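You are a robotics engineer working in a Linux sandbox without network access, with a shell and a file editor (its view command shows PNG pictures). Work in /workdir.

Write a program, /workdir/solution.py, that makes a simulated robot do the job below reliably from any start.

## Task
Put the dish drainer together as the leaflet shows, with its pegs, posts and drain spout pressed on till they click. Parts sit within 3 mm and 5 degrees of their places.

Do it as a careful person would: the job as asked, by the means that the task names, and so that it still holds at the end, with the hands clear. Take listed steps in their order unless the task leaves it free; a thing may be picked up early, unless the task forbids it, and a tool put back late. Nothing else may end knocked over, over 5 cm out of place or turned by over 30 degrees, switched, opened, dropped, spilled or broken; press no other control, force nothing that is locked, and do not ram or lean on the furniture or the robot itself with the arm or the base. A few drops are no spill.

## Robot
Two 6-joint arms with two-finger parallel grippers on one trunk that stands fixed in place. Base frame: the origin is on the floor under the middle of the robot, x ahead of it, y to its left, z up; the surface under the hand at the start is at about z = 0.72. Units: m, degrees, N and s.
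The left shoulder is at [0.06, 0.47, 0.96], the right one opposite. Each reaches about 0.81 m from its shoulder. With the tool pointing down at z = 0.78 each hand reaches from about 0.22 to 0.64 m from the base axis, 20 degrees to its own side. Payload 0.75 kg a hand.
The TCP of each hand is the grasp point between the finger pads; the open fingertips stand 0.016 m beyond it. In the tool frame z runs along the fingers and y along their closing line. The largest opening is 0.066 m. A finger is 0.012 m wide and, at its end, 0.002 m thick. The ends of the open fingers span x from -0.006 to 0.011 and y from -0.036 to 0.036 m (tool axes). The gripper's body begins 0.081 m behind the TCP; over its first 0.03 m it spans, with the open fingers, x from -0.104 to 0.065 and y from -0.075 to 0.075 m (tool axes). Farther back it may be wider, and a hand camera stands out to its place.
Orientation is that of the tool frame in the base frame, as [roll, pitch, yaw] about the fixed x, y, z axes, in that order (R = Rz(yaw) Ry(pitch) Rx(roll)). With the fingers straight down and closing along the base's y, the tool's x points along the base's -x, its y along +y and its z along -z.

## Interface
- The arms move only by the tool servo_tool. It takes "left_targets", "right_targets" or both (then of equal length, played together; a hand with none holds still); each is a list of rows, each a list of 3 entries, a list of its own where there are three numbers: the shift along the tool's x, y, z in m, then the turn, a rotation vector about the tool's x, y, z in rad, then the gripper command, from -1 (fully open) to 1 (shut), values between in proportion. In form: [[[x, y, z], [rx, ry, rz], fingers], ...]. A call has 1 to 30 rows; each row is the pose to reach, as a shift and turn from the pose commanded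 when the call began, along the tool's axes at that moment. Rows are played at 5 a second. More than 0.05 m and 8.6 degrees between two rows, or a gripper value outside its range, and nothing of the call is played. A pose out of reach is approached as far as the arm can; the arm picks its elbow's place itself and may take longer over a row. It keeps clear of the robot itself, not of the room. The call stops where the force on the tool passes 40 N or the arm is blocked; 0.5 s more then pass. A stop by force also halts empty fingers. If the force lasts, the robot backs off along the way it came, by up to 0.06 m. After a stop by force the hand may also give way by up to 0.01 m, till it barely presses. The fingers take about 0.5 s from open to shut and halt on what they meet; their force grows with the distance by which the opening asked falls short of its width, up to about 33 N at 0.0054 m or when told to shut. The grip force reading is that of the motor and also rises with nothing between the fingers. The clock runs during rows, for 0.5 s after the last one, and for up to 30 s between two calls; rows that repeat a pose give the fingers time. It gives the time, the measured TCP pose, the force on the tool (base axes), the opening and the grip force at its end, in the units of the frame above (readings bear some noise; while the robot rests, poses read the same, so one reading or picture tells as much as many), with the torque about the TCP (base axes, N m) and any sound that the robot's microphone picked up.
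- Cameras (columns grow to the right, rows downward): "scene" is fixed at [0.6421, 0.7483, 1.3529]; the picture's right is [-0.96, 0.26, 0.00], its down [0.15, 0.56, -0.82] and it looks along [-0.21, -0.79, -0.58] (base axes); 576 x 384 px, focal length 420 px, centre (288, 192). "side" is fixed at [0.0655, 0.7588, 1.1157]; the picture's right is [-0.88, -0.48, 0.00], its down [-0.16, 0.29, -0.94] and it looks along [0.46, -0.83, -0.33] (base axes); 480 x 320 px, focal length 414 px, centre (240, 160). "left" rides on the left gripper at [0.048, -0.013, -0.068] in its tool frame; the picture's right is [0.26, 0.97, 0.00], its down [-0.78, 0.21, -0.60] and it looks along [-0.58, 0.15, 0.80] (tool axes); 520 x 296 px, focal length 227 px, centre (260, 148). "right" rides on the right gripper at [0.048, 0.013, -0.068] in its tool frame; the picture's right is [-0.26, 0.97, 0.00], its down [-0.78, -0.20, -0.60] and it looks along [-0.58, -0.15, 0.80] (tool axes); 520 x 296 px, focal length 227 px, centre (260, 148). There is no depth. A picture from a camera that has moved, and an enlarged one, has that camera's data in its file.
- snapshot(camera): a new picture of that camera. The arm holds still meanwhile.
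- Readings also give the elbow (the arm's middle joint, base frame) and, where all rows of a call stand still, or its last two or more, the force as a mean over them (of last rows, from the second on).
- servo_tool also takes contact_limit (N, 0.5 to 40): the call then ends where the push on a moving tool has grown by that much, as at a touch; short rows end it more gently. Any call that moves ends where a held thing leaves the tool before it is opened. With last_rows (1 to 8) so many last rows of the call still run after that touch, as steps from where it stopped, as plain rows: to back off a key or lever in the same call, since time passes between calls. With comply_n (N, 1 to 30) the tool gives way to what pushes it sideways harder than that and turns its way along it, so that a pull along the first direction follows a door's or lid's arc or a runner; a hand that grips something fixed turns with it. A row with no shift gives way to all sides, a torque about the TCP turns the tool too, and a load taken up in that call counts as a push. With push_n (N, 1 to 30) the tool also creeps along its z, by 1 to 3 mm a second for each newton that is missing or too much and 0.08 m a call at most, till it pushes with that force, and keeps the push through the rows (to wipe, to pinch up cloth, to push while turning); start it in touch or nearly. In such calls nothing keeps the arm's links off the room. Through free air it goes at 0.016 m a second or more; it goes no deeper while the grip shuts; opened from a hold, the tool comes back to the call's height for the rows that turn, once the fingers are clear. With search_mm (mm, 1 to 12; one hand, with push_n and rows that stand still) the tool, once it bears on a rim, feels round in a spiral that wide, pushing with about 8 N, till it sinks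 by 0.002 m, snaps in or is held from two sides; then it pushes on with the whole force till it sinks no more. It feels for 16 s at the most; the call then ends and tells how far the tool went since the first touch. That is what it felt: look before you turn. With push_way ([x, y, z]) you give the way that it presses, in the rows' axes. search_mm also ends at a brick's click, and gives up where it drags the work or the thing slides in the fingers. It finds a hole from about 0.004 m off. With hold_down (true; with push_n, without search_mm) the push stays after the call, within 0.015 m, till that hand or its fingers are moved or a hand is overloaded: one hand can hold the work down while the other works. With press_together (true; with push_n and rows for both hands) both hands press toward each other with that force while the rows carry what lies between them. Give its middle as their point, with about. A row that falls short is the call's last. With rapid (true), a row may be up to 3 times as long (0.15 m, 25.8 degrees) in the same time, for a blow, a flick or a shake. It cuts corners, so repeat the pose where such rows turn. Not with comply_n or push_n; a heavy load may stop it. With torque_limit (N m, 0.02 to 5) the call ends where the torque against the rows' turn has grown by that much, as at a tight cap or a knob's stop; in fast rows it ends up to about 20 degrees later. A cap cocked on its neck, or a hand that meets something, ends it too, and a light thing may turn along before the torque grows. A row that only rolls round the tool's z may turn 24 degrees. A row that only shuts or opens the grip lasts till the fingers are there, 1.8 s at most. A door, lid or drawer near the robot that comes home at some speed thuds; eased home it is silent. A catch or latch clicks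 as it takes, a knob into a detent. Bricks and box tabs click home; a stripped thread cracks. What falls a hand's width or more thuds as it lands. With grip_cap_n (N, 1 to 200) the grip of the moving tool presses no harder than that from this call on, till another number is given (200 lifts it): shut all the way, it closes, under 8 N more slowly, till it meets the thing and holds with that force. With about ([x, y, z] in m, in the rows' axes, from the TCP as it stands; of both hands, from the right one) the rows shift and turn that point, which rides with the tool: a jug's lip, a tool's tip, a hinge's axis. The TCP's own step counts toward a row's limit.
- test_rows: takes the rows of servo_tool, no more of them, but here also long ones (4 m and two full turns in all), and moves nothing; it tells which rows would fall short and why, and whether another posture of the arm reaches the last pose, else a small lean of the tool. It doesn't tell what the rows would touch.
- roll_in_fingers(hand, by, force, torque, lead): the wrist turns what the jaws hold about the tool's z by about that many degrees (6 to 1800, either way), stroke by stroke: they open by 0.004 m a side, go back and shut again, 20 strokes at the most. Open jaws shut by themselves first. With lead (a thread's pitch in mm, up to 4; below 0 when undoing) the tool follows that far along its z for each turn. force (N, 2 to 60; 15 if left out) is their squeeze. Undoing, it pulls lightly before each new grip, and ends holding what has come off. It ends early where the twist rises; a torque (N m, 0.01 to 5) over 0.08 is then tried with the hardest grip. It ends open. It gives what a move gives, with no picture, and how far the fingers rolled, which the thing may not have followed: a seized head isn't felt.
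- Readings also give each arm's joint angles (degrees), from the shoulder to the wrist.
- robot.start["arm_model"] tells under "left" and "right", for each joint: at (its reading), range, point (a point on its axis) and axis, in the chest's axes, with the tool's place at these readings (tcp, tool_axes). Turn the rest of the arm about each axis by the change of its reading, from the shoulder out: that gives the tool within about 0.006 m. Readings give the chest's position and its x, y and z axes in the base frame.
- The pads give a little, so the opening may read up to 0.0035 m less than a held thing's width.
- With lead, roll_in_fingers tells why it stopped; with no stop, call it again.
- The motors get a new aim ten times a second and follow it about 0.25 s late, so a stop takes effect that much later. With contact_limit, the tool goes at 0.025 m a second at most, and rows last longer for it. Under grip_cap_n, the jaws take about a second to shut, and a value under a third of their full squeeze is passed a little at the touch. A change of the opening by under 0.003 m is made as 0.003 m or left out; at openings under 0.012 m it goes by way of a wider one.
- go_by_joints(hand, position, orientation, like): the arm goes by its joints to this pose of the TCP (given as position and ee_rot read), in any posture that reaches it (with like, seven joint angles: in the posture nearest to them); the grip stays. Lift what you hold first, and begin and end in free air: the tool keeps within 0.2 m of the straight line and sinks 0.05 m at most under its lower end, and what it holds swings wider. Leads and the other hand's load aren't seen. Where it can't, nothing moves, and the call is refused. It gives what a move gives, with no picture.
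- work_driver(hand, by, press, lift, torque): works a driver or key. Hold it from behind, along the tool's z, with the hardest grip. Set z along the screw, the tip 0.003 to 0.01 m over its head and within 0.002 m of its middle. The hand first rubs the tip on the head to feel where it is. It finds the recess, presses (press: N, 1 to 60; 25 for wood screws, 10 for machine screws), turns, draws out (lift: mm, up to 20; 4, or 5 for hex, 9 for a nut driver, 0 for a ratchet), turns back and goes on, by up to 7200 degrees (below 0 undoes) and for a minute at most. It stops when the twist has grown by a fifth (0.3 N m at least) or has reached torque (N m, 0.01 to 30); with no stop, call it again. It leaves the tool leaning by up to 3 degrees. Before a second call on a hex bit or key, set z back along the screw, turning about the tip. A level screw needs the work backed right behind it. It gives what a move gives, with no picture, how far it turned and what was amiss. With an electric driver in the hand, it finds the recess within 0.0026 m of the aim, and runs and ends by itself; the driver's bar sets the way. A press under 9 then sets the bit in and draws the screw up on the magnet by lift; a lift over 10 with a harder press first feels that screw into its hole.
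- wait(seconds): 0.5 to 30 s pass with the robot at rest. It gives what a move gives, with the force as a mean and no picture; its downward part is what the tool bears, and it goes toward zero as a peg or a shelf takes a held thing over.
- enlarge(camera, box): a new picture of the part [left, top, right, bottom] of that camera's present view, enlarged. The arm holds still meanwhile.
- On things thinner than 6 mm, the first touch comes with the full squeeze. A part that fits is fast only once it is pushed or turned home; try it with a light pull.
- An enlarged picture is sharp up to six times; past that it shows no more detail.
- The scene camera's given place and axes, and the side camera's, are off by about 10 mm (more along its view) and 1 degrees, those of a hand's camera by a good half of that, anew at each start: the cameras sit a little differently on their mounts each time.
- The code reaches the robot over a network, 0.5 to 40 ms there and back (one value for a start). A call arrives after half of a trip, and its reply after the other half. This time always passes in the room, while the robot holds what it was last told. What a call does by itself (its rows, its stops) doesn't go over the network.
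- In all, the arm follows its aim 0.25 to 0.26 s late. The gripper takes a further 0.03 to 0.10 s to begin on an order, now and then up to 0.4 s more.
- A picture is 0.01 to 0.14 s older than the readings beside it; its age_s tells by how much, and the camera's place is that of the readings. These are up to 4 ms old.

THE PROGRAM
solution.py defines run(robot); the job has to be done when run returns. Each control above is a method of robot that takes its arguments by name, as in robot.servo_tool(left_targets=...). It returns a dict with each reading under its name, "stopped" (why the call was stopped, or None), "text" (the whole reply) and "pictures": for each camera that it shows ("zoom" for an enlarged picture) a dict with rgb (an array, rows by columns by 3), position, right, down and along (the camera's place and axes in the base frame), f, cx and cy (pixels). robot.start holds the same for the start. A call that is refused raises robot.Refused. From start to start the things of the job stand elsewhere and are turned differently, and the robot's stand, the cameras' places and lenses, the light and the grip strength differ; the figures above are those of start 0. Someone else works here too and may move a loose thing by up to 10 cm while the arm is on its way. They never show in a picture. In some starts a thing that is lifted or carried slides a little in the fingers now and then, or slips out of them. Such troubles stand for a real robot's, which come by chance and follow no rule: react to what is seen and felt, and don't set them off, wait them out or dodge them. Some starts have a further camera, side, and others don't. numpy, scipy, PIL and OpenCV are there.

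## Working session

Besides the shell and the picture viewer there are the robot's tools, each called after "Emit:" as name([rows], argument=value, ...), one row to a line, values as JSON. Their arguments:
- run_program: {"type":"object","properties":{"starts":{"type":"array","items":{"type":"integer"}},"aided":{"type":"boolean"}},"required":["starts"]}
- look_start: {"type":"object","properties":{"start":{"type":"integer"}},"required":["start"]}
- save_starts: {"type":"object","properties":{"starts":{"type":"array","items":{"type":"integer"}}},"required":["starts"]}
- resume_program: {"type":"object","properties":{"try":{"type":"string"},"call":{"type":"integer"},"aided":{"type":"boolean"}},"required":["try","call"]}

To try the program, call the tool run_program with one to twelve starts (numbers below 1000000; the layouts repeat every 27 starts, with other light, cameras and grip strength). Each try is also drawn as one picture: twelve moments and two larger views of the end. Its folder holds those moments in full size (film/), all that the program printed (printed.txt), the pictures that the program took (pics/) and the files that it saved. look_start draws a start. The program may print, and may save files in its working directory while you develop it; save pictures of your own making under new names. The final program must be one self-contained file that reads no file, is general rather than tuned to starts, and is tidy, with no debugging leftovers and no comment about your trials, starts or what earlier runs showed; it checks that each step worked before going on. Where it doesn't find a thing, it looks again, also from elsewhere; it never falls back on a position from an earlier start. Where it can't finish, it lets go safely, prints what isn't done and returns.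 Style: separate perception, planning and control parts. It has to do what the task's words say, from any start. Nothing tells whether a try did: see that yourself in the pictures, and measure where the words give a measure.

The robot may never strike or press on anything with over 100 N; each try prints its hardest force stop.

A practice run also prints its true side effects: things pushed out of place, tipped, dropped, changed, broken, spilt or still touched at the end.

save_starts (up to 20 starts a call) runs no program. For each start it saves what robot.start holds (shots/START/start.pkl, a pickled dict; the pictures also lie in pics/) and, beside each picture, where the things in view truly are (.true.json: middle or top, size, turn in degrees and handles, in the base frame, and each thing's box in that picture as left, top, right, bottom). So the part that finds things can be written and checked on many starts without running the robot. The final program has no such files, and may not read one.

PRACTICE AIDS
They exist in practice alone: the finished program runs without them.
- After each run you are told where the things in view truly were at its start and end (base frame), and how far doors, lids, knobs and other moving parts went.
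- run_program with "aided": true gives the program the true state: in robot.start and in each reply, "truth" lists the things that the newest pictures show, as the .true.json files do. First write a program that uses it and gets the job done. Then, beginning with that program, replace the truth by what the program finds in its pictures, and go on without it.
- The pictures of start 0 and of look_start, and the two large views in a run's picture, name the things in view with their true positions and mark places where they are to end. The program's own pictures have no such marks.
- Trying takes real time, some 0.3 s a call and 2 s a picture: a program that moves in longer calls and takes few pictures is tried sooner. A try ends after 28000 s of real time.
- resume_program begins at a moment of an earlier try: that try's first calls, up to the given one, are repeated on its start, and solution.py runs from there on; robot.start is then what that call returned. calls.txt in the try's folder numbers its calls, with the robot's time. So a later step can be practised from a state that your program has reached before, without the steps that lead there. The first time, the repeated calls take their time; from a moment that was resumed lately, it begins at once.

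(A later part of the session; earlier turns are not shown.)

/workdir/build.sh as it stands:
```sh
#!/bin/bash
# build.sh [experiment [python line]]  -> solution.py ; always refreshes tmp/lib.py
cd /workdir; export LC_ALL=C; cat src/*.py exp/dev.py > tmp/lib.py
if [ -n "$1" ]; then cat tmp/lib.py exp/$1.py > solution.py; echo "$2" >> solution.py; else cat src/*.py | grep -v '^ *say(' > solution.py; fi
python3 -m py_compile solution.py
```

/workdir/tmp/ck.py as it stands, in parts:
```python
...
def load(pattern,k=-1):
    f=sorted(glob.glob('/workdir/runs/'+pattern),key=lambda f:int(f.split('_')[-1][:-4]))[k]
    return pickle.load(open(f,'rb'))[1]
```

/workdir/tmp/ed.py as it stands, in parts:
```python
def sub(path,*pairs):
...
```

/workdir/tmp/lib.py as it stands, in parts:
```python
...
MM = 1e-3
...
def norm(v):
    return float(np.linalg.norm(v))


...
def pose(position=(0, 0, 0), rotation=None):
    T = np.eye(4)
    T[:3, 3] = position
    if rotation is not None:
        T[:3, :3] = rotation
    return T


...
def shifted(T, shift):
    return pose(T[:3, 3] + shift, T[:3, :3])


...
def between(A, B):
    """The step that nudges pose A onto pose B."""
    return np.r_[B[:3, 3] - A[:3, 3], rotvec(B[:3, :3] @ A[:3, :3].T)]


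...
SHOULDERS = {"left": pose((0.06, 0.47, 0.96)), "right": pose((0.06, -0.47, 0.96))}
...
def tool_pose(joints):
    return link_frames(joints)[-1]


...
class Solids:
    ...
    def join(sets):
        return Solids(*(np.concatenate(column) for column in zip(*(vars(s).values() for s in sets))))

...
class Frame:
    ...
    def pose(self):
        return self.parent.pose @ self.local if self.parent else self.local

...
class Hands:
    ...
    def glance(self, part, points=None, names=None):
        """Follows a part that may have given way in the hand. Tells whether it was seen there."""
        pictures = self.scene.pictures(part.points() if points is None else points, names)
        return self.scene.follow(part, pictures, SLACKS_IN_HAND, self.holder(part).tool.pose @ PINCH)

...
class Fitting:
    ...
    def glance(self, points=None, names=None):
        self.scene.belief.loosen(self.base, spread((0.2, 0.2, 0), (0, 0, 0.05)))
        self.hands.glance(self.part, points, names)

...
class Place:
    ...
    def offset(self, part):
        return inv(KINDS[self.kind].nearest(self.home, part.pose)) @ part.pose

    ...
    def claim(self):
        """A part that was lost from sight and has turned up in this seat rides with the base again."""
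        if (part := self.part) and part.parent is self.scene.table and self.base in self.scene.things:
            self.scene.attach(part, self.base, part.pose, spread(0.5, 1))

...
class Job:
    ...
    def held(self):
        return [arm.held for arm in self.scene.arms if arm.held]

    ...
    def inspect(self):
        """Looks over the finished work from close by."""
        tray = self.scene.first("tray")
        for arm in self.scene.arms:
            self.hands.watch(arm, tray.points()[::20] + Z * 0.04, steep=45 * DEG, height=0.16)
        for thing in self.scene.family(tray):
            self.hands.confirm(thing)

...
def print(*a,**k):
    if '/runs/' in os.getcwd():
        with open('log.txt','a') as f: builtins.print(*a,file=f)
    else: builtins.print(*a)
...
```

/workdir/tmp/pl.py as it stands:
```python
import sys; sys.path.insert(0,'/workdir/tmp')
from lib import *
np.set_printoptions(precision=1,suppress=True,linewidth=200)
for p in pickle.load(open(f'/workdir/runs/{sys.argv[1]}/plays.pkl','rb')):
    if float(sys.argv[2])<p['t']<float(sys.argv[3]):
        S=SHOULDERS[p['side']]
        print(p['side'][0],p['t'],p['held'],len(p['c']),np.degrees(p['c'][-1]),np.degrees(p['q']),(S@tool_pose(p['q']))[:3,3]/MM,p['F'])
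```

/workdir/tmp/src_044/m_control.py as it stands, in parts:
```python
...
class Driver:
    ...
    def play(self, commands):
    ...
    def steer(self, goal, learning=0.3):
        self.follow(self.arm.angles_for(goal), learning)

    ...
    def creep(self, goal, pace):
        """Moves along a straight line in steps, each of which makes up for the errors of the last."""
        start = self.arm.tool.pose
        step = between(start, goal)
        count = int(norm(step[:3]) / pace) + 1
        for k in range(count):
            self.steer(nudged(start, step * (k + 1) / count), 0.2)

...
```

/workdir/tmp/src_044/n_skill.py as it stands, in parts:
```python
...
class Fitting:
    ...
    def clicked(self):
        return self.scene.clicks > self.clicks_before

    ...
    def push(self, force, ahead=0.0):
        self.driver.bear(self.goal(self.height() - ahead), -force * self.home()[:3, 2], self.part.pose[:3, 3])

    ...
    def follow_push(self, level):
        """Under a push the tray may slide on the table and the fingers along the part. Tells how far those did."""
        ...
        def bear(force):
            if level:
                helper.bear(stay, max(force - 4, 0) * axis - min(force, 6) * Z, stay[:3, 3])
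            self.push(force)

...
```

```bash
cd /workdir && sed -n 287,320p runs/045_start273/log.txt | cut -c1-260; python3 tmp/pl.py 045_start273 972 1002; cat exp/dev.py
```

```text
[908s L142] ===== spout 1 r tilt 7 roll -0 q [24, 27, 125, -11, 33, -41] at [2, 0, 30] -> r tilt 32 roll -30 q [55, 36, 110, -56, 38, 10]
[941s L145] WAIT
[942s L145] WAIT
[943s L145] WAIT
[948s L148] aim G 30.3 w 15.9 F [-2. -4.  4.] off [-0.26  0.72 18.5 ] [-0.01  0.19 -0.11] sup 0.68 
[948s L148] aim G 30.5 w 15.9 F [-2. -6.  1.] off [ 0.4  -1.47 16.1 ] [-0.36  0.14  0.1 ] sup 0.68 
[949s L148] aim G 29.8 w 15.9 F [ 0. -1.  2.] off [ 0.46 -1.06 15.59] [-0.41  0.08  0.11] sup 0.68 
[950s L148] aim G 30.3 w 15.9 F [1. 1. 2.] off [-0.15 -0.43 14.87] [-0.09 -0.22  0.09] sup 0.68 
[950s L148] peck G 29.8 w 15.9 F [-3. -5.  3.] off [-0.11  0.77 12.98] [ 0.19 -0.04 -0.17] sup 0.68 
[951s L148] peck G 30.2 w 15.9 F [-3. -4.  5.] off [-0.37  0.26 12.21] [ 0.11  0.17 -0.08] sup 0.68 
[952s L148] peck G 30.1 w 15.9 F [-3. -6.  3.] off [-0.37  0.24  9.32] [-0.29  0.27 -0.05] sup 0.68 
[952s L149] seen G 30.1 w 15.9 F [-3. -6.  3.] off [-0.69  0.29  9.47] [ 0.06  0.63 -0.02] sup 0.63 
[953s L149] sink 0 G 30.1 w 15.9 F [ 2.  2. -3.] off [-0.68  0.53  6.89] [-0.08 -0.01 -0.05] sup 0.63 
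[954s L149] sink 0 G 29.9 w 15.9 F [-3. -4.  3.] off [-0.08  0.21  4.65] [-0.08 -0.23  0.05] sup 0.63 
[955s L149] sink 0 G 29.8 w 15.9 F [-3. -6.  3.] off [-0.6   0.57  3.48] [-0.12 -0.12  0.05] sup 0.63 
[955s L149] sink 0 G 29.7 w 15.9 F [-3. -5.  2.] off [-0.73  0.4   1.76] [-0.09 -0.11  0.01] sup 0.63 
[956s L149] sink 2 G 29.7 w 15.9 F [-3. -5.  1.] off [-0.68  0.39  1.77] [-0.07 -0.03 -0.06] sup 0.63 
[957s L149] sink 4 G 29.9 w 15.9 F [-1. -6.  3.] off [-0.72 -0.19  1.62] [0.01 0.29 0.02] sup 0.63 
[958s L149] sink 6 G 30.4 w 15.9 F [-1. -6. -2.] off [-0.66  0.09  1.52] [-0.09  0.31 -0.07] sup 0.63 
[958s L150] sunk G 30.4 w 15.9 F [-1. -6. -2.] off [0.07 0.19 1.6 ] [-0.18 -0.77 -0.19] sup 0.69 
[974s L152] follow spout [0.66, 0.7] True
[974s L152] press 8.5 0.1 [0.1 3.6 5.5] G 30.1 w 15.9 F [ 2. -4. -4.] off [2.   0.33 2.02] [ 0.08 -2.08 -0.17] sup 0.70 
[976s L153] press 12.0 0.2 [-1.8  9.6  3.8] G 29.7 w 15.9 F [ -7. -18.   6.] off [ 1.57 -0.17  1.38] [ 0.3  -1.39 -0.02] sup 0.70 
[978s L154] press 15.5 0.4 [-4.1 13.3  3.6] G 29.6 w 15.9 F [ -8. -22.   7.] off [ 1.72 -0.09  1.44] [-0.06 -1.52  0.03] sup 0.72 
[980s L155] press 19.0 0.9 [-2.9 14.6  5.5] G 29.7 w 15.9 F [ -8. -25.   6.] off [1.27 0.13 1.09] [ 0.37 -1.88  0.2 ] sup 0.70 
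   TEXT ['heard: snap']
[982s L156] press 22.5 3.0 [-1.9 16.9  6.8] G 30.6 w 15.9 F [ -8. -28.   5.] off [ 1.23  0.42 -0.29] [ 0.14 -1.64 -0.28] sup 0.73 
   TEXT ['heard: pop']
   TEXT ['heard: snap']
   TEXT ['heard: pop']
[1000s L158] DONE spout [-0.34 -0.47  2.46] [-1.69 -1.9   0.24] 
[1000s L159] ===== post 10 r tilt 40 roll -0 q [14, 36, 95, 54, 43, -105] at [0, -1, 82] >> r tilt 37 roll -3 q [50, 13, 100, 13, 32, -29] | l tilt 53 roll -3 q [-43, 45, 67, -63, 60, -83] at [0, -1, 23] -> l tilt 50 roll -0 q [-18, 51, 80, -69, 53, -67]
[1049s L164] WAIT
[1050s L164] WAIT
l 972.8 None 3 [-48.9  32.  107.2  28.2  30.  102. ] [-48.9  33.  107.7  27.9  30.  102.2] [387.9 165.6 757.7] [0.9 0.  0.4]
l 973.6 None 1 [-49.7  32.4 107.2  27.6  29.6 102.1] [-48.9  32.9 107.7  27.9  30.  102.2] [387.8 165.6 757.7] [0.7 2.3 4.2]
r 974.3 spout 1 [ 56.4  34.6 108.  -55.7  38.8   9.4] [ 54.8  36.6 108.6 -55.   39.8   9. ] [ 390.8 -183.1  751.4] [ 1.6 -3.5 -4.4]
l 975.2 None 1 [-50.5  32.5 106.7  27.5  29.2 102.1] [-48.9  32.9 107.7  27.9  30.  102.2] [387.8 165.6 757.7] [-2.6  9.6  5.3]
r 976.3 spout 1 [ 57.7  36.8 105.3 -54.5  41.2   8.3] [ 55.2  37.4 107.2 -54.   42.1   8.3] [ 391.4 -182.5  751.4] [ -6.6 -17.9   6.2]
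l 977.2 None 1 [-51.1  32.4 106.4  27.4  28.8 102.2] [-48.9  32.9 107.7  27.9  30.  102.1] [387.8 165.7 757.7] [-4.6 15.   4.1]
r 977.9 spout 1 [ 58.7  37.2 104.1 -53.8  42.1   8. ] [ 55.5  37.9 106.3 -53.3  43.4   8.1] [ 391.6 -182.2  751.2] [ -7.8 -21.5   7. ]
l 978.8 None 1 [-51.6  32.  106.3  27.2  28.4 102.3] [-48.9  33.  107.6  27.9  30.1 102.2] [387.8 165.6 757.7] [-3.2 13.8  4.3]
r 979.5 spout 1 [ 59.6  37.6 102.8 -53.2  43.2   7.4] [ 55.7  38.5 105.3 -52.8  44.7   7.8] [ 392.4 -181.2  750.6] [ -7.6 -24.9   5.9]
l 980.5 None 1 [-52.3  31.9 106.1  27.1  28.  102.1] [-48.8  33.  107.6  27.7  30.1 102.3] [387.8 165.6 757.7] [-1.1 16.3  7.2]
r 981.6 spout 1 [ 60.5  38.3 101.  -52.2  44.7   6.9] [ 56.   39.3 103.6 -51.1  46.3   6.4] [ 392.5 -178.2  750.3] [ -7.9 -28.    4.7]
l 982.5 None 1 [-51.5  32.4 106.4  27.4  28.7 102.1] [-48.8  33.  107.6  27.5  30.  102.6] [387.9 165.6 757.6] [-1.9 12.2  8.3]
r 983.3 spout 1 [ 59.8  39.2 100.2 -51.2  46.6   6.3] [ 56.2  39.8 102.6 -50.2  47.8   4.6] [ 392.6 -177.9  750.8] [-11.4 -31.9  10.7]
l 984.0 None 1 [-50.5  32.4 107.   27.6  29.3 102. ] [-48.8  33.  107.6  27.5  30.  102.6] [388.  165.8 757.6] [0.4 5.9 6.4]
r 984.9 spout 1 [ 58.7  39.4 100.7 -51.1  47.2   6.6] [ 56.3  39.9 102.4 -50.5  48.3   4.9] [ 393.1 -177.9  751.4] [ -5.9 -18.6   8.4]
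l 985.6 None 1 [-49.4  32.5 107.4  27.8  29.9 102. ] [-48.8  33.  107.7  27.9  30.1 102. ] [388.2 166.2 757.5] [ 1.  -0.2  6.4]
r 986.3 spout 1 [ 57.6  39.6 101.2 -51.   47.9   6.6] [ 56.3  39.9 102.4 -50.6  48.3   5.1] [ 393.2 -177.7  751.4] [ -6.6 -15.4   7.6]
l 987.1 None 1 [-49.1  32.2 107.   28.   30.  102.3] [-48.8  33.  107.7  28.1  30.  102.1] [388.4 166.4 757.7] [-0.6  1.5  0.2]
r 987.8 spout 1 [ 56.5  39.8 101.6 -50.7  48.5   6.5] [ 56.3  40.1 102.3 -50.6  48.8   6.2] [ 393.2 -179.3  750.7] [-4.  -5.9  5.8]
l 988.9 None 3 [-48.8  32.  107.2  28.3  30.  102. ] [-48.8  32.9 107.7  28.1  29.9 102.1] [388.7 165.7 757.9] [ 0.9 -0.4  1.2]
l 990.8 None 7 [-50.3  25.8 109.2  25.4  33.6 104.3] [-50.   27.6 109.   25.4  33.8 104.2] [378.6 164.5 790.6] [ 4.4 -5.1 -3.4]
r 992.0 spout 1 [ 56.   38.9 102.4 -51.   48.2   6.6] [ 56.3  40.2 102.2 -50.6  48.9   6.2] [ 393.2 -179.4  750.7] [0.8 3.  2.1]
r 993.1 spout 3 [ 56.   38.9 102.4 -51.   48.2   6.6] [ 56.   39.9 102.3 -50.7  48.4   6.3] [ 395.2 -179.8  751.7] [ 1.5  2.6 -0.7]
r 994.3 spout 3 [ 56.   38.9 102.4 -51.   48.2   6.6] [ 56.   39.9 102.6 -51.1  48.    6.5] [ 395.3 -179.6  751.5] [3.  4.2 0. ]
r 995.4 None 3 [ 56.   38.9 102.3 -51.3  48.    6.6] [ 55.8  39.8 102.6 -51.   48.3   6.5] [ 396.2 -181.1  752.5] [-1.1 -2.9  2.1]
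r 997.3 None 7 [ 58.8  34.  103.  -47.8  52.    4.5] [ 58.5  35.8 103.2 -47.8  51.8   4.5] [ 379.8 -171.1  779.5] [ 3.5  4.3 -5. ]
l 998.5 None 3 [-50.1  26.4 108.8  25.4  33.8 104.2] [-50.1  27.5 109.1  25.2  33.9 104.3] [377.5 164.4 791.2] [ 1.1 -1.4 -0.1]
r 999.6 None 3 [ 58.5  34.6 102.9 -47.8  52.    4.5] [ 58.5  35.7 103.2 -47.7  51.7   4.4] [ 379.5 -170.5  780. ] [ 1.8  3.6 -2. ]


# ---------------------------------------------------------------- development only
import pickle, time, json
np.set_printoptions(precision=2, suppress=True, linewidth=220)
def yaw_of(T): return math.atan2(T[1, 0], T[0, 0])
def draw(matches, pictures, scale=1):
    out=[]
    for p in pictures:
        im=cv2.resize(np.clip(p.rgb[:,:,::-1],0,255).astype(np.uint8),None,fx=scale,fy=scale,interpolation=cv2.INTER_CUBIC)
        for m in matches:
            if m.picture is p:
                for px,w in zip(m.pixels,m.weights):
                    cv2.circle(im,tuple(np.round((px+0.5)*scale-0.5).astype(int)),1,(0,255,0) if w>0.5 else (0,0,255),-1)
        out.append(im)
    return out
def tile(ims,cols):
    h=max(i.shape[0] for i in ims); w=max(i.shape[1] for i in ims); M=np.zeros(((len(ims)+cols-1)//cols*h,cols*w,3),np.uint8)
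    for k,i in enumerate(ims): M[k//cols*h:k//cols*h+i.shape[0],k%cols*w:k%cols*w+i.shape[1]]=i
    return M
def kind_of(t): return [k for k in ('hoop','peg','post','rail','cup','divider','spout') if k in t['name']][0]
def truth_layout(start):
    tr={}
    for c in ('scene','side','left','right'):
        for t in json.load(open(f'/workdir/shots/{start%27}/pics/000_{c}.true.json'))['things']: tr[t['name'],tuple(t['centre'])]=t
    W=[]
    for t in tr.values():
        k=kind_of(t); x,y,z=t['centre']; yaw=t['yaw']*DEG
        if k in('hoop','peg','post','divider'): T=flat_pose(x,y,0.728,0)
        elif k=='spout': T=pose((x,y,0.7295),rot(Z*yaw)@rot(Y*93*DEG))@pose(-Z*0.025)
        else: T=flat_pose(x,y,0.72,yaw+(math.pi/2 if k=='cup' else 0))
        W.append((k,T))
        if k=='divider': c=np.array([x+0.09,y-0.33,0.72])
    return [('tray',pose(c)),('peg board',pose(c+[0.07,-0.32,0])),('hoop board',pose(c+[0.05,0.282,0])),('divider stand',pose(c+[-0.09,0.33,0]))]+W
def scene_from_truth(robot,start,sig=None):
    sc=Scene(robot); W=truth_layout(start); f=f'/workdir/tmp/leaf{start%27}.pkl'
    W.append(('leaflet',W[0][1]@(pickle.load(open(f,'rb')) if os.path.exists(f) else flat_pose(.225,.04,0,0))))
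    for t in sc.kit:
        i=[k for k,_ in W].index(t.kind); sc.attach(t,t.parent,W.pop(i)[1],spread(2,1)*(LEVEL if t.parent is sc.table else 0.5))
    sc.missing=[]
    return sc
def describe(arm,T):
    return f"{arm.side[0]} tilt {angle_between(T[:3,2],-Z)/DEG:.0f} roll {math.asin(T[2,1])/DEG:.0f} q {np.round(arm.angles_for(T)/DEG).astype(int).tolist()}"
def describe_plan(part,plan):
    s=describe(plan.first.arm,part.pose@plan.first.grasp)+f" at {np.round(apply(plan.first.grasp,FINGERTIP[:3]-8*MM*Z)/MM).astype(int).tolist()}"
    last=plan.second or plan.first
    if plan.second: s+=' >> '+describe(plan.first.arm,plan.meeting@plan.first.grasp)+' | '+describe(last.arm,plan.meeting@last.grasp)+f" at {np.round(apply(last.grasp,FINGERTIP[:3]-8*MM*Z)/MM).astype(int).tolist()}"
    return s+' -> '+describe(last.arm,plan.seat@last.grasp)
import os,builtins
def print(*a,**k):
    if '/runs/' in os.getcwd():
        with open('log.txt','a') as f: builtins.print(*a,file=f)
    else: builtins.print(*a)
def start_number(): return int(os.getcwd().split('start')[-1].split('_')[0])
DBG=dict(n=0,truth={},save=True,time=0)
_fit0=fit
_pic0=Picture.__init__
def _pic(self,shot,*a): _pic0(self,shot,*a); self.raw=shot['rgb']
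Picture.__init__=_pic
def fit(belief,pictures,things,scenery,*a,**k):
    m=_fit0(belief,pictures,things,scenery,*a,**k)
    if DBG['save'] and pictures and any(t.kind=='finger' for t in things):
        cv2.imwrite(f"look{DBG['n']:03d}.jpg",tile(draw(m,pictures),2))
        pickle.dump(([dict(rgb=cv2.imencode('.jpg',p.raw,[1,96])[1],f=p.f,cx=p.centre[0]+.5,cy=p.centre[1]+.5,pose=p.camera.pose) for p in pictures],[(t.kind,t.pose) for t in scenery]),open(f"look{DBG['n']:03d}.pkl",'wb')); DBG['n']+=1
    DBG['m']=m
    return m
class Spy:
    def __init__(self,robot): self.r=robot; self.start=robot.start; self.Refused=robot.Refused; self.calls=0
    def __getattr__(self,name):
        def call(**k):
            rep=getattr(self.r,name)(**k); self.calls+=1
            DBG['last']=rep; DBG['time']=rep.get('time',DBG['time'])
            if 'truth' in rep: DBG['truth']=rep['truth']
            if name=='wait': print(stamp(),'WAIT')
            if name=='servo_tool':
                DBG['move']=rep
                extra=[l for l in rep['text'].split('\n') if not re.match(r'(left|right)(_| joints allow)|time|chest',l) and l.strip()]
                if extra and extra!=DBG.get('extra'): print('   TEXT',extra)
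                DBG['extra']=extra
            return rep
        return call
def truth_of(thing):
    tr=DBG['truth']; tr=tr['things'] if isinstance(tr,dict) and 'things' in tr else tr
    if thing.kind=='tray': return ''
    c=[t for t in tr if kind_of(t)==thing.kind]
    if not c: return ''
    t=min(c,key=lambda t:norm(t['centre']-thing.middle))
    return f"truth-est {(t['centre']-thing.middle)/MM} tilt {t['tilt']} yaw {t['yaw']}"
def say(tag,arm,part,ref=None):
    s=f"[{DBG['time']:.0f}s L{DBG['n']-1}] {tag} G {DBG['move'][arm.side+'_grip_force']} w {arm.width/MM:.1f} F {np.round(arm.force)}"
    if ref is not None:
        d=between(pose(),inv(ref)@part.pose); s+=f" off {d[:3]/MM} {d[3:]/DEG}"
    print(s,'sup %.2f'%(support(DBG['m'],[part]) or -1),truth_of(part),flush=True)

def register():
    import sys,types
    m=types.ModuleType(__name__); m.__dict__.update(globals()); sys.modules['<run_path>']=m
def checkpoint(name,robot,scene,*state):
    register(); pickle.dump(PLAYS,open('plays.pkl','wb'))
    scene.robot=None; pickle.dump((scene,)+state,open(f'ck_{name}_{robot.calls+DBG.get("calls0",0)}.pkl','wb')); scene.robot=robot
def restore(path,robot):
    register()
    state=pickle.load(open(path,'rb')); state[0].robot=robot; [setattr(d,'team',state[1].hands.drivers) for d in state[1].hands.drivers.values()]; DBG['calls0']=int(path.split('_')[-1][:-4]); return state

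PLAYS=[]
_play0=Driver.play
def _play(self,commands):
    q0=self.arm.angles; t0=DBG['time']
    try: _play0(self,commands)
    finally: PLAYS.append(dict(side=self.arm.side,q0=q0,c=np.array(commands),q=self.arm.angles,t0=t0,t=DBG['time'],F=self.arm.force,held=self.arm.held and self.arm.held.kind,tag=DBG.get('tag')))
Driver.play=_play

def stamp(): return f"[{DBG['time']:.0f}s L{DBG['n']-1}]"
def wrap_method(cls,name,after):
    f=getattr(cls,name)
    def g(self,*a,**k):
        t=time.time(); r=f(self,*a,**k); DBG['dt']=time.time()-t; after(self,r,*a,**k); return r
    setattr(cls,name,g)
DBG['merits']=[]
def _mer(self,r,thing,sup,pictures,**k):
    DBG['merits'].append(-1 if r is None else round(float(r),2)); DBG['trial']=DBG['m']
wrap_method(Scene,'try_out',_mer)
def per_cam(m,things):
    return ' '.join(f"{n[:2]}{s:.2f}".replace('0.','.') for n in ('left','right','scene','side') for s in [support([x for x in m if x.picture.name==n],things)] if s is not None)
def _exa(self,r,thing,pictures):
    DBG['merits'].append(f"{r:.2f}"+(f"({per_cam(DBG['m'],self.family(thing))} c{coverage(DBG['m'],thing):.2f})" if r>0.3 else '')); DBG['trial']=DBG['m']
wrap_method(Scene,'examine',_exa)
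def _dump(tag,pictures):
    m=DBG.get('trial') or []; ps=list({id(x.picture):x.picture for x in m}.values())[:6] or pictures
    if ps and DBG['save']: DBG['k']=DBG.get('k',0)+1; cv2.imwrite(f"miss{DBG['n']:03d}_{DBG['k']}_{tag.replace(' ','')}.jpg",tile(draw(m,ps),2))
def _find(self,r,thing,guesses,freedom,pictures,**k):
    if DBG['merits'] or r: print(stamp(),'FOUND' if r else 'no',thing.kind,*DBG['merits'],f"{np.round(thing.middle/MM).astype(int)} yaw {yaw_of(thing.pose)/DEG:.0f} up {thing.pose[2,2]:.2f}" if r and not k else '',f"{DBG['dt']:.0f}s")
    if not r and DBG['merits']: _dump(thing.kind,pictures)
    DBG['merits']=[]
wrap_method(Scene,'find',_find)
def _follow(self,r,thing,pictures,*a):
    m=DBG['merits']
    if not r or -1<max(m)<0.45 or m[0]<max(m)-0.025: print(stamp(),'follow',thing.kind,m,r)
    if not r: _dump(thing.kind,pictures)
    DBG['merits']=[]
wrap_method(Scene,'follow',_follow)
_glance0=Hands.review
def _glance(self,part,*a,**k):
    T=part.local; r=_glance0(self,part,*a,**k); d=between(inv(T)@PINCH,inv(part.local)@PINCH)
    if norm(d[:3])>2*MM or angle_between(T[:3,2],part.local[:3,2])>3.5*DEG: print(stamp(),'SLID',part.kind,d[:3]/MM,d[3:]/DEG,sys._getframe(1).f_code.co_name)
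    return r
Hands.review=_glance
import sys
def before(cls,name,fn):
    f=getattr(cls,name)
    def g(self,*a,**k): fn(self,*a,**k); return f(self,*a,**k)
    setattr(cls,name,g)
before(Lookout,'scan',lambda self,spot,*a,**k: print(stamp(),'scan',np.array(spot),np.array(a),k))
before(Job,'fetch',lambda self,part,plan,goal: print(stamp(),'=====',part.kind,f'{plan.cost:.0f}',describe_plan(part,plan)))
def _filled(self,r,place):
    p=min((t for t in self.scene.kit if t.kind==place.kind),key=lambda t:norm(place.offset(t)[:3,3])); d=between(pose(),place.offset(p))
    print(stamp(),'DONE' if place.done() else 'NOT YET',place.kind,d[:3]/MM,d[3:]/DEG,truth_of(p))
wrap_method(Job,'fill',_filled)
```

```bash
cd /workdir && ls runs/045_start273 | grep -v "^look\|^miss" | head -40; awk '$0 ~ /9[789][0-9]\./' runs/045_start273/calls.txt | head -50 | cut -c1-160; cat exp/main.py
```

```text
calls.txt
ck_0hoop_199.pkl
ck_10post_1288.pkl
ck_11post_1398.pkl
ck_12post_1472.pkl
ck_13post_1572.pkl
ck_14rail_1659.pkl
ck_15rail_1732.pkl
ck_1hoop_1038.pkl
ck_1hoop_292.pkl
ck_1hoop_381.pkl
ck_1hoop_992.pkl
ck_2hoop_426.pkl
ck_3hoop_500.pkl
ck_4peg_589.pkl
ck_5peg_692.pkl
ck_6peg_789.pkl
ck_7cup_873.pkl
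ck_8divider_1078.pkl
ck_9spout_1180.pkl
film
film.png
log.txt
pics
plays.pkl
printed.txt
solution.py
1248 970.2 s servo_tool
1249 971.0 s servo_tool
1250 971.7 s servo_tool
1251 972.8 s servo_tool
1252 973.6 s servo_tool
1253 974.3 s servo_tool
1254 974.3 s enlarge
1255 975.2 s servo_tool
1256 976.3 s servo_tool
1257 976.3 s enlarge
1258 977.2 s servo_tool
1259 977.9 s servo_tool
1260 978.0 s enlarge
1261 978.8 s servo_tool
1262 979.5 s servo_tool
1263 979.6 s enlarge
1264 980.5 s servo_tool
1265 981.6 s servo_tool
1266 981.6 s enlarge
1267 982.5 s servo_tool
1268 983.3 s servo_tool
1269 984.0 s servo_tool
1270 984.9 s servo_tool
1271 985.6 s servo_tool
1272 986.3 s servo_tool
1273 987.1 s servo_tool
1274 987.8 s servo_tool
1275 988.9 s servo_tool
1276 990.8 s servo_tool
1277 990.9 s enlarge
1278 990.9 s enlarge
1279 992.0 s servo_tool
1280 993.1 s servo_tool
1281 994.3 s servo_tool
1282 995.4 s servo_tool
1283 997.3 s servo_tool
1284 998.5 s servo_tool
1285 999.6 s servo_tool
1286 999.6 s enlarge
1287 999.8 s enlarge
1288 999.8 s enlarge
def _ck(self,place):
    self.scene.robot and checkpoint(f'{self.places.index(place)}{place.kind}',self.scene.robot,self.scene,self)
before(Job,'fill',_ck)
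def auto(path,robot):
    if '/' in path: return path
    import glob
    d=f'/workdir/runs/{path}_start{start_number()}'; times={int(l.split()[0]):float(l.split()[1]) for l in open(d+'/calls.txt') if l[0].isdigit()}
    f=min(glob.glob(d+'/ck_*.pkl'),key=lambda f:abs(times[int(f.split('_')[-1][:-4])]-robot.start.get('time',DBG.get('when',0))))
    print('resume',f,robot.start.get('time')); return f
def run(robot):
    robot=Spy(robot); DBG['truth']=robot.start.get('truth',[]); t0=time.time()
    try:
        if RESUME:
            job=restore(auto(RESUME,robot),robot)[1]; Lookout.survey=lambda self:None
        else: job=Job(robot)
        if ONLY is not None and not RESUME: job.places=[job.places[k] for k in ONLY]
        def quit(self,r):
            DBG['troubles']=DBG.get('troubles',0)+bool(sys.exc_info()[0])
            if DBG['troubles']>MAXT or job.lookout.given_up: raise RuntimeError('dev abort')
        wrap_method(Hands,'recover',quit)
        job.work(); job.finish()
    except Exception:
        import traceback; print(traceback.format_exc())
    print('real',time.time()-t0)
import sys
MAXT=6
RESUME=None
ONLY=None
```

```bash
cd /workdir && grep -n "rail" runs/045_start244/log.txt | cut -c1-220 | head -40; grep -n -i "stop\|again" runs/045_start244/log.txt | cut -c1-200 | head -30
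```

```text
17:[75s L1] FOUND rail 0.80(le.79 ri.79 sc.82 si.81 c1.00) 0.80(le.78 ri.80 sc.81 si.81 c1.00) [525 -70 729] yaw 91 up 1.00 18s
18:[75s L1] no rail 0.33(le.21 ri.49 sc.33 si.40 c0.64)  18s
27:[120s L2] FOUND rail 0.82(le.76 ri.83 sc.83 si.82 c0.84) [243 116 728] yaw -90 up 1.00 16s
328:[1258s L224] ===== rail 2 r tilt 40 roll 0 q [28, 57, 70, 52, 44, 78] at [-26, 0, 13] -> r tilt 40 roll 0 q [45, 60, 43, 34, 50, 117]
345:[1325s L233] DONE rail [-0.27  0.56  0.27] [-0.92 -0.04 -0.01] 
347:[1325s L235] ===== rail 10 l tilt 33 roll -15 q [-24, 27, 139, -67, 37, 129] at [-151, 2, 14] -> l tilt 33 roll -15 q [-22, 12, 128, -42, 53, 97]
351:[1357s L239] ===== rail 10 l tilt 33 roll -15 q [-24, 27, 140, -67, 37, 129] at [-151, 2, 14] -> l tilt 33 roll -15 q [-22, 12, 128, -42, 53, 97]
355:[1378s L244] ===== rail 10 l tilt 33 roll -15 q [-24, 27, 140, -67, 37, 129] at [-151, 2, 14] -> l tilt 33 roll -15 q [-22, 12, 128, -42, 53, 97]
359:[1400s L247] ===== rail 10 l tilt 33 roll -15 q [-24, 27, 139, -67, 37, 129] at [-151, 2, 14] -> l tilt 33 roll -15 q [-22, 12, 128, -42, 53, 97]
363:[1423s L251] ===== rail 10 l tilt 33 roll -15 q [-24, 27, 139, -67, 37, 129] at [-151, 2, 14] -> l tilt 33 roll -15 q [-22, 12, 128, -42, 53, 97]
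368:[1448s L256] ===== rail 10 l tilt 33 roll -15 q [-24, 27, 139, -67, 37, 129] at [-151, 2, 14] -> l tilt 33 roll -15 q [-22, 12, 127, -42, 53, 97]
372:[1471s L260] ===== rail 10 l tilt 33 roll -15 q [-24, 27, 139, -67, 37, 129] at [-151, 2, 14] -> l tilt 33 roll -15 q [-22, 12, 127, -42, 53, 97]
373:[1486s L262] follow rail [0.8, 0.83] True
375:[1501s L263] SLID rail [-0.26 -1.83 -3.34] [15.99  0.09 -0.06] lift
385:[1534s L269] DONE rail [0.4  0.37 0.46] [-1.13 -0.03  0.02] 
348:   TEXT ['stops so far: 1, the hardest at 41 N', 'stopped in row 1 (left hand): the force on the tool passed its limit at 41 N (the readings are from after the stop); the commanded pose is now the
349:Trying again: stopped in row 1 (left hand): the force on the tool passed its limit at 41 N (the readings are from after the stop); the commanded pose is now the measured one
350:   TEXT ['stops so far: 1, the hardest at 41 N']
352:   TEXT ['stops so far: 2, the hardest at 46 N', 'stopped in row 1 (left hand): the force on the tool passed its limit at 46 N (the readings are from after the stop); the commanded pose is now the
353:Trying again: stopped in row 1 (left hand): the force on the tool passed its limit at 46 N (the readings are from after the stop); the commanded pose is now the measured one
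354:   TEXT ['stops so far: 2, the hardest at 46 N']
356:   TEXT ['stops so far: 3, the hardest at 46 N', 'stopped in row 1 (left hand): the force on the tool passed its limit at 40 N (the readings are from after the stop); the commanded pose is now the
357:Trying again: stopped in row 1 (left hand): the force on the tool passed its limit at 40 N (the readings are from after the stop); the commanded pose is now the measured one
358:   TEXT ['stops so far: 3, the hardest at 46 N']
360:   TEXT ['stops so far: 4, the hardest at 46 N', 'stopped in row 1 (left hand): the force on the tool passed its limit at 43 N (the readings are from after the stop); the commanded pose is now the
361:Trying again: stopped in row 1 (left hand): the force on the tool passed its limit at 43 N (the readings are from after the stop); the commanded pose is now the measured one
362:   TEXT ['stops so far: 4, the hardest at 46 N']
364:   TEXT ['stops so far: 5, the hardest at 46 N', 'stopped in row 1 (left hand): the force on the tool passed its limit at 43 N (the readings are from after the stop); the commanded pose is now the
365:Trying again: stopped in row 1 (left hand): the force on the tool passed its limit at 43 N (the readings are from after the stop); the commanded pose is now the measured one
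366:   TEXT ['stops so far: 5, the hardest at 46 N']
369:   TEXT ['stops so far: 6, the hardest at 46 N', 'stopped in row 1 (left hand): the force on the tool passed its limit at 40 N (the readings are from after the stop); the commanded pose is now the
370:Trying again: stopped in row 1 (left hand): the force on the tool passed its limit at 40 N (the readings are from after the stop); the commanded pose is now the measured one
371:   TEXT ['stops so far: 6, the hardest at 46 N']
```

```bash
cd /workdir && python3 tmp/pl.py 045_start244 1330 1380 | cut -c1-170; python3 tmp/pl.py 045_start244 1480 1502 | cut -c1-170; ls runs/045_start244/look23[5-9]* runs/045_start244/look24[0-4]*.jpg; cat tmp/rd.py | head -40; cat tmp/ck.py
```

```text
l 1347.0 None 50 [-19.7  20.6 140.  -56.5  40.4 121. ] [-19.7  20.6 140.1 -56.5  40.2 121.1] [252.7 286.8 769. ] [ 0.1 -0.5  2.5]
l 1348.6 None 3 [-21.5  22.7 139.8 -60.3  39.2 123.6] [-21.4  22.8 140.1 -59.6  39.  122.7] [247.8 280.2 759.4] [-3.1  1.7  3. ]
l 1349.3 None 1 [-21.   21.4 139.6 -60.5  39.4 123.9] [-21.3  22.3 140.  -59.6  39.2 123.2] [249.8 279.2 762. ] [-2.4  0.  -4.6]
l 1351.0 None 5 [-24.1  27.  139.2 -67.5  37.1 129.4] [-23.3  26.6 140.  -66.9  37.  129.4] [244.  270.1 743.7] [-4.   9.7 18.3]
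l 1351.7 None 1 [-24.3  27.2 138.9 -67.5  37.1 128.9] [-23.1  26.7 140.  -67.1  37.3 129.3] [244.1 270.1 743.8] [-5.7 11.5 21.1]
l 1352.5 None 1 [-24.6  27.3 138.7 -67.3  37.  128.7] [-23.2  26.8 139.7 -66.4  37.4 128.2] [244.4 270.1 743.7] [-7.7 12.3 20.5]
l 1353.3 None 1 [-24.9  27.4 138.6 -67.6  36.8 129.3] [-23.2  26.8 139.7 -66.4  37.3 128.6] [244.3 270.2 743.5] [-8.3 15.9 26.5]
l 1354.0 None 1 [-25.2  27.5 138.5 -67.8  36.7 129.4] [-23.1  26.8 139.8 -66.5  37.4 128.7] [244.4 270.3 743.5] [-7.5 19.8 29.4]
l 1355.1 None 1 [-25.4  27.5 138.4 -68.   36.5 129.5] [-23.2  26.8 139.8 -66.3  37.4 128.6] [244.  270.2 743.7] [-1.   2.1  3.7]
l 1356.2 None 3 [-24.3  26.6 139.  -67.2  37.1 129. ] [-23.9  26.8 139.3 -66.9  37.2 128.6] [246.  266.  743.8] [-2.1  1.9  0.9]
r 1357.3 None 3 [ 43.4  52.1  49.2  35.4  51.3 114.9] [ 43.6  52.7  49.4  35.1  51.3 115. ] [478.6  52.4 880.2] [11.8 11.2 -1.7]
l 1368.4 None 7 [-20.4  19.5 139.6 -57.5  40.4 121.3] [-20.7  20.2 139.2 -57.8  40.5 121.4] [258.2 277.9 773.5] [ 2.8 -1.2 -6.4]
l 1370.9 None 3 [-21.8  23.3 140.1 -60.5  38.8 124.2] [-21.6  23.5 139.8 -60.   38.9 123.8] [247.8 278.9 757. ] [2.9 0.7 1.8]
l 1372.0 None 1 [-21.2  21.7 140.2 -60.7  39.2 123.9] [-21.6  22.6 139.9 -60.2  39.  123.5] [250.2 277.4 761.1] [ 3.6 -0.7 -5.3]
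l 1373.8 None 5 [-24.3  27.2 139.4 -67.5  36.8 129.5] [-23.2  26.7 139.8 -66.2  37.2 128.8] [244.1 271.  743.4] [-4.3 14.8 28.1]
l 1374.5 None 1 [-24.5  27.4 139.2 -67.8  36.7 129.6] [-23.1  26.7 139.8 -66.3  37.2 128.8] [244.3 271.  743.3] [-6.1 16.7 34.5]
l 1375.3 None 1 [-24.8  27.5 139.1 -68.   36.7 129.6] [-23.   26.8 139.9 -66.3  37.6 128.8] [243.2 270.9 743.8] [-1.4  2.6  6. ]
l 1376.5 None 3 [-23.7  26.6 139.7 -67.2  37.4 129.2] [-23.2  26.7 139.9 -66.3  37.5 128.4] [243.4 270.6 743.8] [-2.8  6.7  4.2]
r 1377.6 None 3 [ 43.4  50.8  48.9  35.4  51.4 114.9] [ 43.6  52.   49.   35.   51.8 115.1] [479.2  53.  890.5] [ 0.7  0.7 -4.7]
runs/045_start244/look235.jpg
runs/045_start244/look235.pkl
runs/045_start244/look236.jpg
runs/045_start244/look236.pkl
runs/045_start244/look237.jpg
runs/045_start244/look237.pkl
runs/045_start244/look238.jpg
runs/045_start244/look238.pkl
runs/045_start244/look239.jpg
runs/045_start244/look239.pkl
runs/045_start244/look240.jpg
runs/045_start244/look241.jpg
runs/045_start244/look242.jpg
runs/045_start244/look243.jpg
runs/045_start244/look244.jpg
from lib import *
import glob,sys
np.set_printoptions(precision=1,suppress=True,linewidth=200)
for d in sorted(glob.glob(f'/workdir/runs/{sys.argv[1]}')):
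    out=[];last=-9
    fs=sorted(glob.glob(d+'/look*.pkl'))
    for f in fs[-70:]:
        n=int(f[-7:-4]); th=pickle.load(open(f,'rb'))[1]
        for k,T in th:
            if k=='rail':
                for k2,P in th:
                    if k2.endswith('palm'):
                        G=inv(T)@P; tip=(G@FINGERTIP)[:3]
                        if abs(tip[1])<3*MM and abs(tip[2]-6*MM)<9*MM and abs(tip[0])<0.16 and T[2,3]>0.735:
                            if n-last>2: out.append(f"L{n} tip {tip/MM} roll {math.asin(G[2,1])/DEG:.0f} tilt {math.asin(G[0,2])/DEG:.0f}")
                            last=n
    print(d[-12:],' | '.join(out))
from lib import *
import lib,sys,glob
sys.modules['<run_path>']=lib
def load(pattern,k=-1):
    f=sorted(glob.glob('/workdir/runs/'+pattern),key=lambda f:int(f.split('_')[-1][:-4]))[k]
    return pickle.load(open(f,'rb'))[1]
```

```bash
cd /workdir/tmp && cat > fz.py <<'E'
from lib import *
import glob
A=[];B=[]
for d in sorted(glob.glob('/workdir/runs/04[0-5]_*/plays.pkl')):
    P=pickle.load(open(d,'rb'))
    for p in P:
        T=SHOULDERS[p['side']]@tool_pose(p['q'])
        if p['held'] is None:
            A.append((p['F'][2],T[2,3],d[14:27],p['t'],p['side']))
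        elif p['held']=='hoop': B.append((p['F'][2],T[2,3]))
F=np.array([a[:2] for a in A])
for lo,hi in((0,.75),(.75,.78),(.78,.85),(.85,2)):
    s=(F[:,1]>lo)&(F[:,1]<hi); print(lo,hi,s.sum(),np.percentile(F[s,0],[50,90,99,99.9,100]))
for a in A:
    if a[0]>13 and '244' not in a[2]: print(a[0],round(a[1],3),*a[2:])
B=np.array(B);print(np.percentile(B[:,0],[50,90,99,99.9,100]))
E
python3 fz.py | head -70
```

```text
0 0.75 193 [ 4.1  22.18 32.09 34.23 34.5 ]
0.75 0.78 272 [ 2.3   5.1   7.8  10.93 11.5 ]
0.78 0.85 1076 [0.5 2.9 3.8 4.  4.1]
0.85 2 1075 [-0.4  2.4  3.4  3.8  3.9]
[-0.5   2.3   3.5   6.34  6.8 ]
```

```bash
cd /workdir/tmp && cat ed.py && cat > e1.py <<'E'
from ed import sub
sub('m_control',
'''EMPTY = 1 * MM
''','''EMPTY = 1 * MM
BEARING = 13
''',
('    def settle(self, goal, tolerance, tries):','    def creep('),
'''    def settle(self, goal, tolerance, tries):
        """Homes in on a pose, but stays above whatever the hand comes to bear on."""
        for _ in range(tries):
            if self.arm.force[2] > BEARING:
                goal = shifted(goal, Z * (max(self.arm.tool.pose[2, 3] - goal[2, 3], 0) + 0.5 * MM))
            elif norm(between(self.arm.tool.pose, goal)[:3]) < tolerance:
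                return
            self.steer(goal)

''',
'''    def settle(self, goal''','''    def ease(self, share):
        """Takes a share of the strain off every joint."""
        self.play([self.command + share * (self.arm.angles + self.sag - self.command)])

    def settle(self, goal''')
E
python3 e1.py; sed -n '/def bear/,/def creep/p' ../src/m_control.py
```

```text
def sub(path,*pairs):
    path='/workdir/'+(path if '/' in path else 'src/'+path+'.py'); s=open(path).read()
    for a,b in zip(pairs[::2],pairs[1::2]):
        if isinstance(a,tuple):
            i=s.index(a[0]); j=s.index(a[1],i+1) if a[1] else len(s); s=s[:i]+b+s[j:]
        else:
            assert s.count(a)==1,(s.count(a),a); s=s.replace(a,b)
    open(path,'w').write(s)
    def bear(self, goal, force, point):
        """Holds a pose while pushing at a point with a force."""
        levers = jacobian(self.arm.angles + self.arm.joints.offsets, apply(inv(self.arm.base.pose), point))[:3]
        self.follow(self.arm.angles_for(goal), 0, force @ levers / STIFFNESS)

    def ease(self, share):
        """Takes a share of the strain off every joint."""
        self.play([self.command + share * (self.arm.angles + self.sag - self.command)])

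    def settle(self, goal, tolerance, tries):
        """Homes in on a pose, but stays above whatever the hand comes to bear on."""
        for _ in range(tries):
            if self.arm.force[2] > BEARING:
                goal = shifted(goal, Z * (max(self.arm.tool.pose[2, 3] - goal[2, 3], 0) + 0.5 * MM))
            elif norm(between(self.arm.tool.pose, goal)[:3]) < tolerance:
                return
            self.steer(goal)

    def creep(self, goal, pace):
```

```bash
cd /workdir/tmp && cat > e2.py <<'E'
from ed import sub
sub('m_control',
('    def settle(self, goal, tolerance, tries):','    def creep('),
'''    def settle(self, goal, tolerance, tries):
        """Homes in on a pose. Goes down only a little at a time, and stays above whatever the hand comes to bear on."""
        def no_lower(margin):
            return shifted(goal, Z * max(self.arm.tool.pose[2, 3] + margin - goal[2, 3], 0))

        for _ in range(tries):
            if self.arm.force[2] > BEARING:
                goal = no_lower(0.7 * MM)
            elif norm(between(self.arm.tool.pose, goal)[:3]) < tolerance:
                return
            self.steer(no_lower(-2.5 * MM))

''')
sub('n_skill',
'''5 * MM)), 1 * MM, tries=3)''','''5 * MM)), 1 * MM, tries=4)''',
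'''        self.clicks_before, self.pressed = self.scene.clicks, False
''','''        self.sounds_before, self.pressed = len(self.scene.sounds), False
''',
'''    def clicked(self):
        return self.scene.clicks > self.clicks_before
''','''    def clicked(self):
        """What the last sound tells: a part snaps as it takes, and pops as it comes off again. None if there was none."""
        sounds = self.scene.sounds[self.sounds_before:]
        return sounds[-1] != "pop" if sounds else None
''',
('''        def bear(force):''','''            slid += self.follow_push(level)'''),
'''        force, slid = 5, 0
        while not self.clicked() and force < 45 and norm(self.arm.force) < 34 and slid < 8 * MM:
            force += 3.5
            if level:
                helper.bear(stay, (force - 4) * axis - 6 * Z, stay[:3, 3])
            self.push(force)
''',
'''        stay = helper.arm.tool.pose

        force, slid = 5, 0
''','''        stay, force, slid = helper.arm.tool.pose, 5, 0
''',
'''            for force in np.linspace(force, 0, 5)[1:]:
                bear(force)
''','''            for share in (1 / 4, 1 / 3, 1 / 2, 1):
                self.driver.ease(share)
                helper.ease(share)
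''')
sub('g_scene',
'        self.clicks = 0\n','        self.sounds = []\n',
'''        self.clicks += len(re.findall("heard.*(?:snap|click)", reply["text"]))
''','''        self.sounds += re.findall("snap|click|pop", " ".join(re.findall("heard.*", reply["text"])))
''')
E
python3 e2.py; sed -n '/def press/,/def withdraw/p' ../src/n_skill.py; grep -h "heard" ../runs/0[34]*/log.txt | sed 's/.*heard/heard/' | cut -c1-60 | sort | uniq -c | sort -rn | head -20
```

```text
    def press(self):
        """Presses till the part clicks. The other hand holds the tray against a level push."""
        axis, helper = self.home()[:3, 2], self.hands.drivers[self.scene.other(self.arm)]
        level = axis[2] < 0.5
        if level:
            hold = self.hands.planner.hold(helper.arm, self.base)
            if not hold:
                raise Trouble("the tray can't be held")
            self.push(0)
            self.hands.grasp(self.base, hold)
        stay, force, slid = helper.arm.tool.pose, 5, 0
        while not self.clicked() and force < 45 and norm(self.arm.force) < 34 and slid < 8 * MM:
            force += 3.5
            if level:
                helper.bear(stay, (force - 4) * axis - 6 * Z, stay[:3, 3])
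            self.push(force)
            slid += self.follow_push(level)
            say(f"press {force} {slid/MM:.1f} {helper.arm.force}", self.arm, self.part, self.home())
        self.pressed = True
        if level:
            for share in (1 / 4, 1 / 3, 1 / 2, 1):
                self.driver.ease(share)
                helper.ease(share)
            self.hands.let_go(helper.arm)
            self.scene.belief.loosen(self.base, spread((3, 3, 0), (0, 0, 1)))
            self.glance(self.base.points())

    def withdraw(self):
    215 heard: snap']
      3 heard: snap', 'stops so far: 2, the hardest at 40 N']
      2 heard: pop']
```

```bash
cd /workdir/tmp && cat > e3.py <<'E'
from ed import sub
sub('n_skill',
('    def clicked(self):','    def glance(self, points=None, names=None):\n        self.scene.belief'),
'''    def clicked(self):
        """A part snaps as it takes, and pops if it comes off again."""
        return len(self.scene.sounds) > self.sounds_before and self.scene.sounds[-1] != "pop"

''')
sub('p_task',
'''    def next_place(self):''',
'''    def heed_pops(self):
        """A pop tells that something has come off. Whatever stands proud then has to be pressed on anew."""
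        if "pop" in self.scene.sounds and not self.held():
            self.inspect()
            self.scene.sounds.clear()
            for place in self.places:
                if place.part and place.offset(place.part)[2, 3] > 0.8 * MM:
                    place.presses, place.clicked = 0, False

    def next_place(self):''',
'''                    place.claim()
''','''                    place.claim()
                self.heed_pops()
''')
E
python3 e3.py; cd ..; ./build.sh main "MAXT=10"; diff -r src tmp/src_044 | grep -c '^<'
```

```text
36
```

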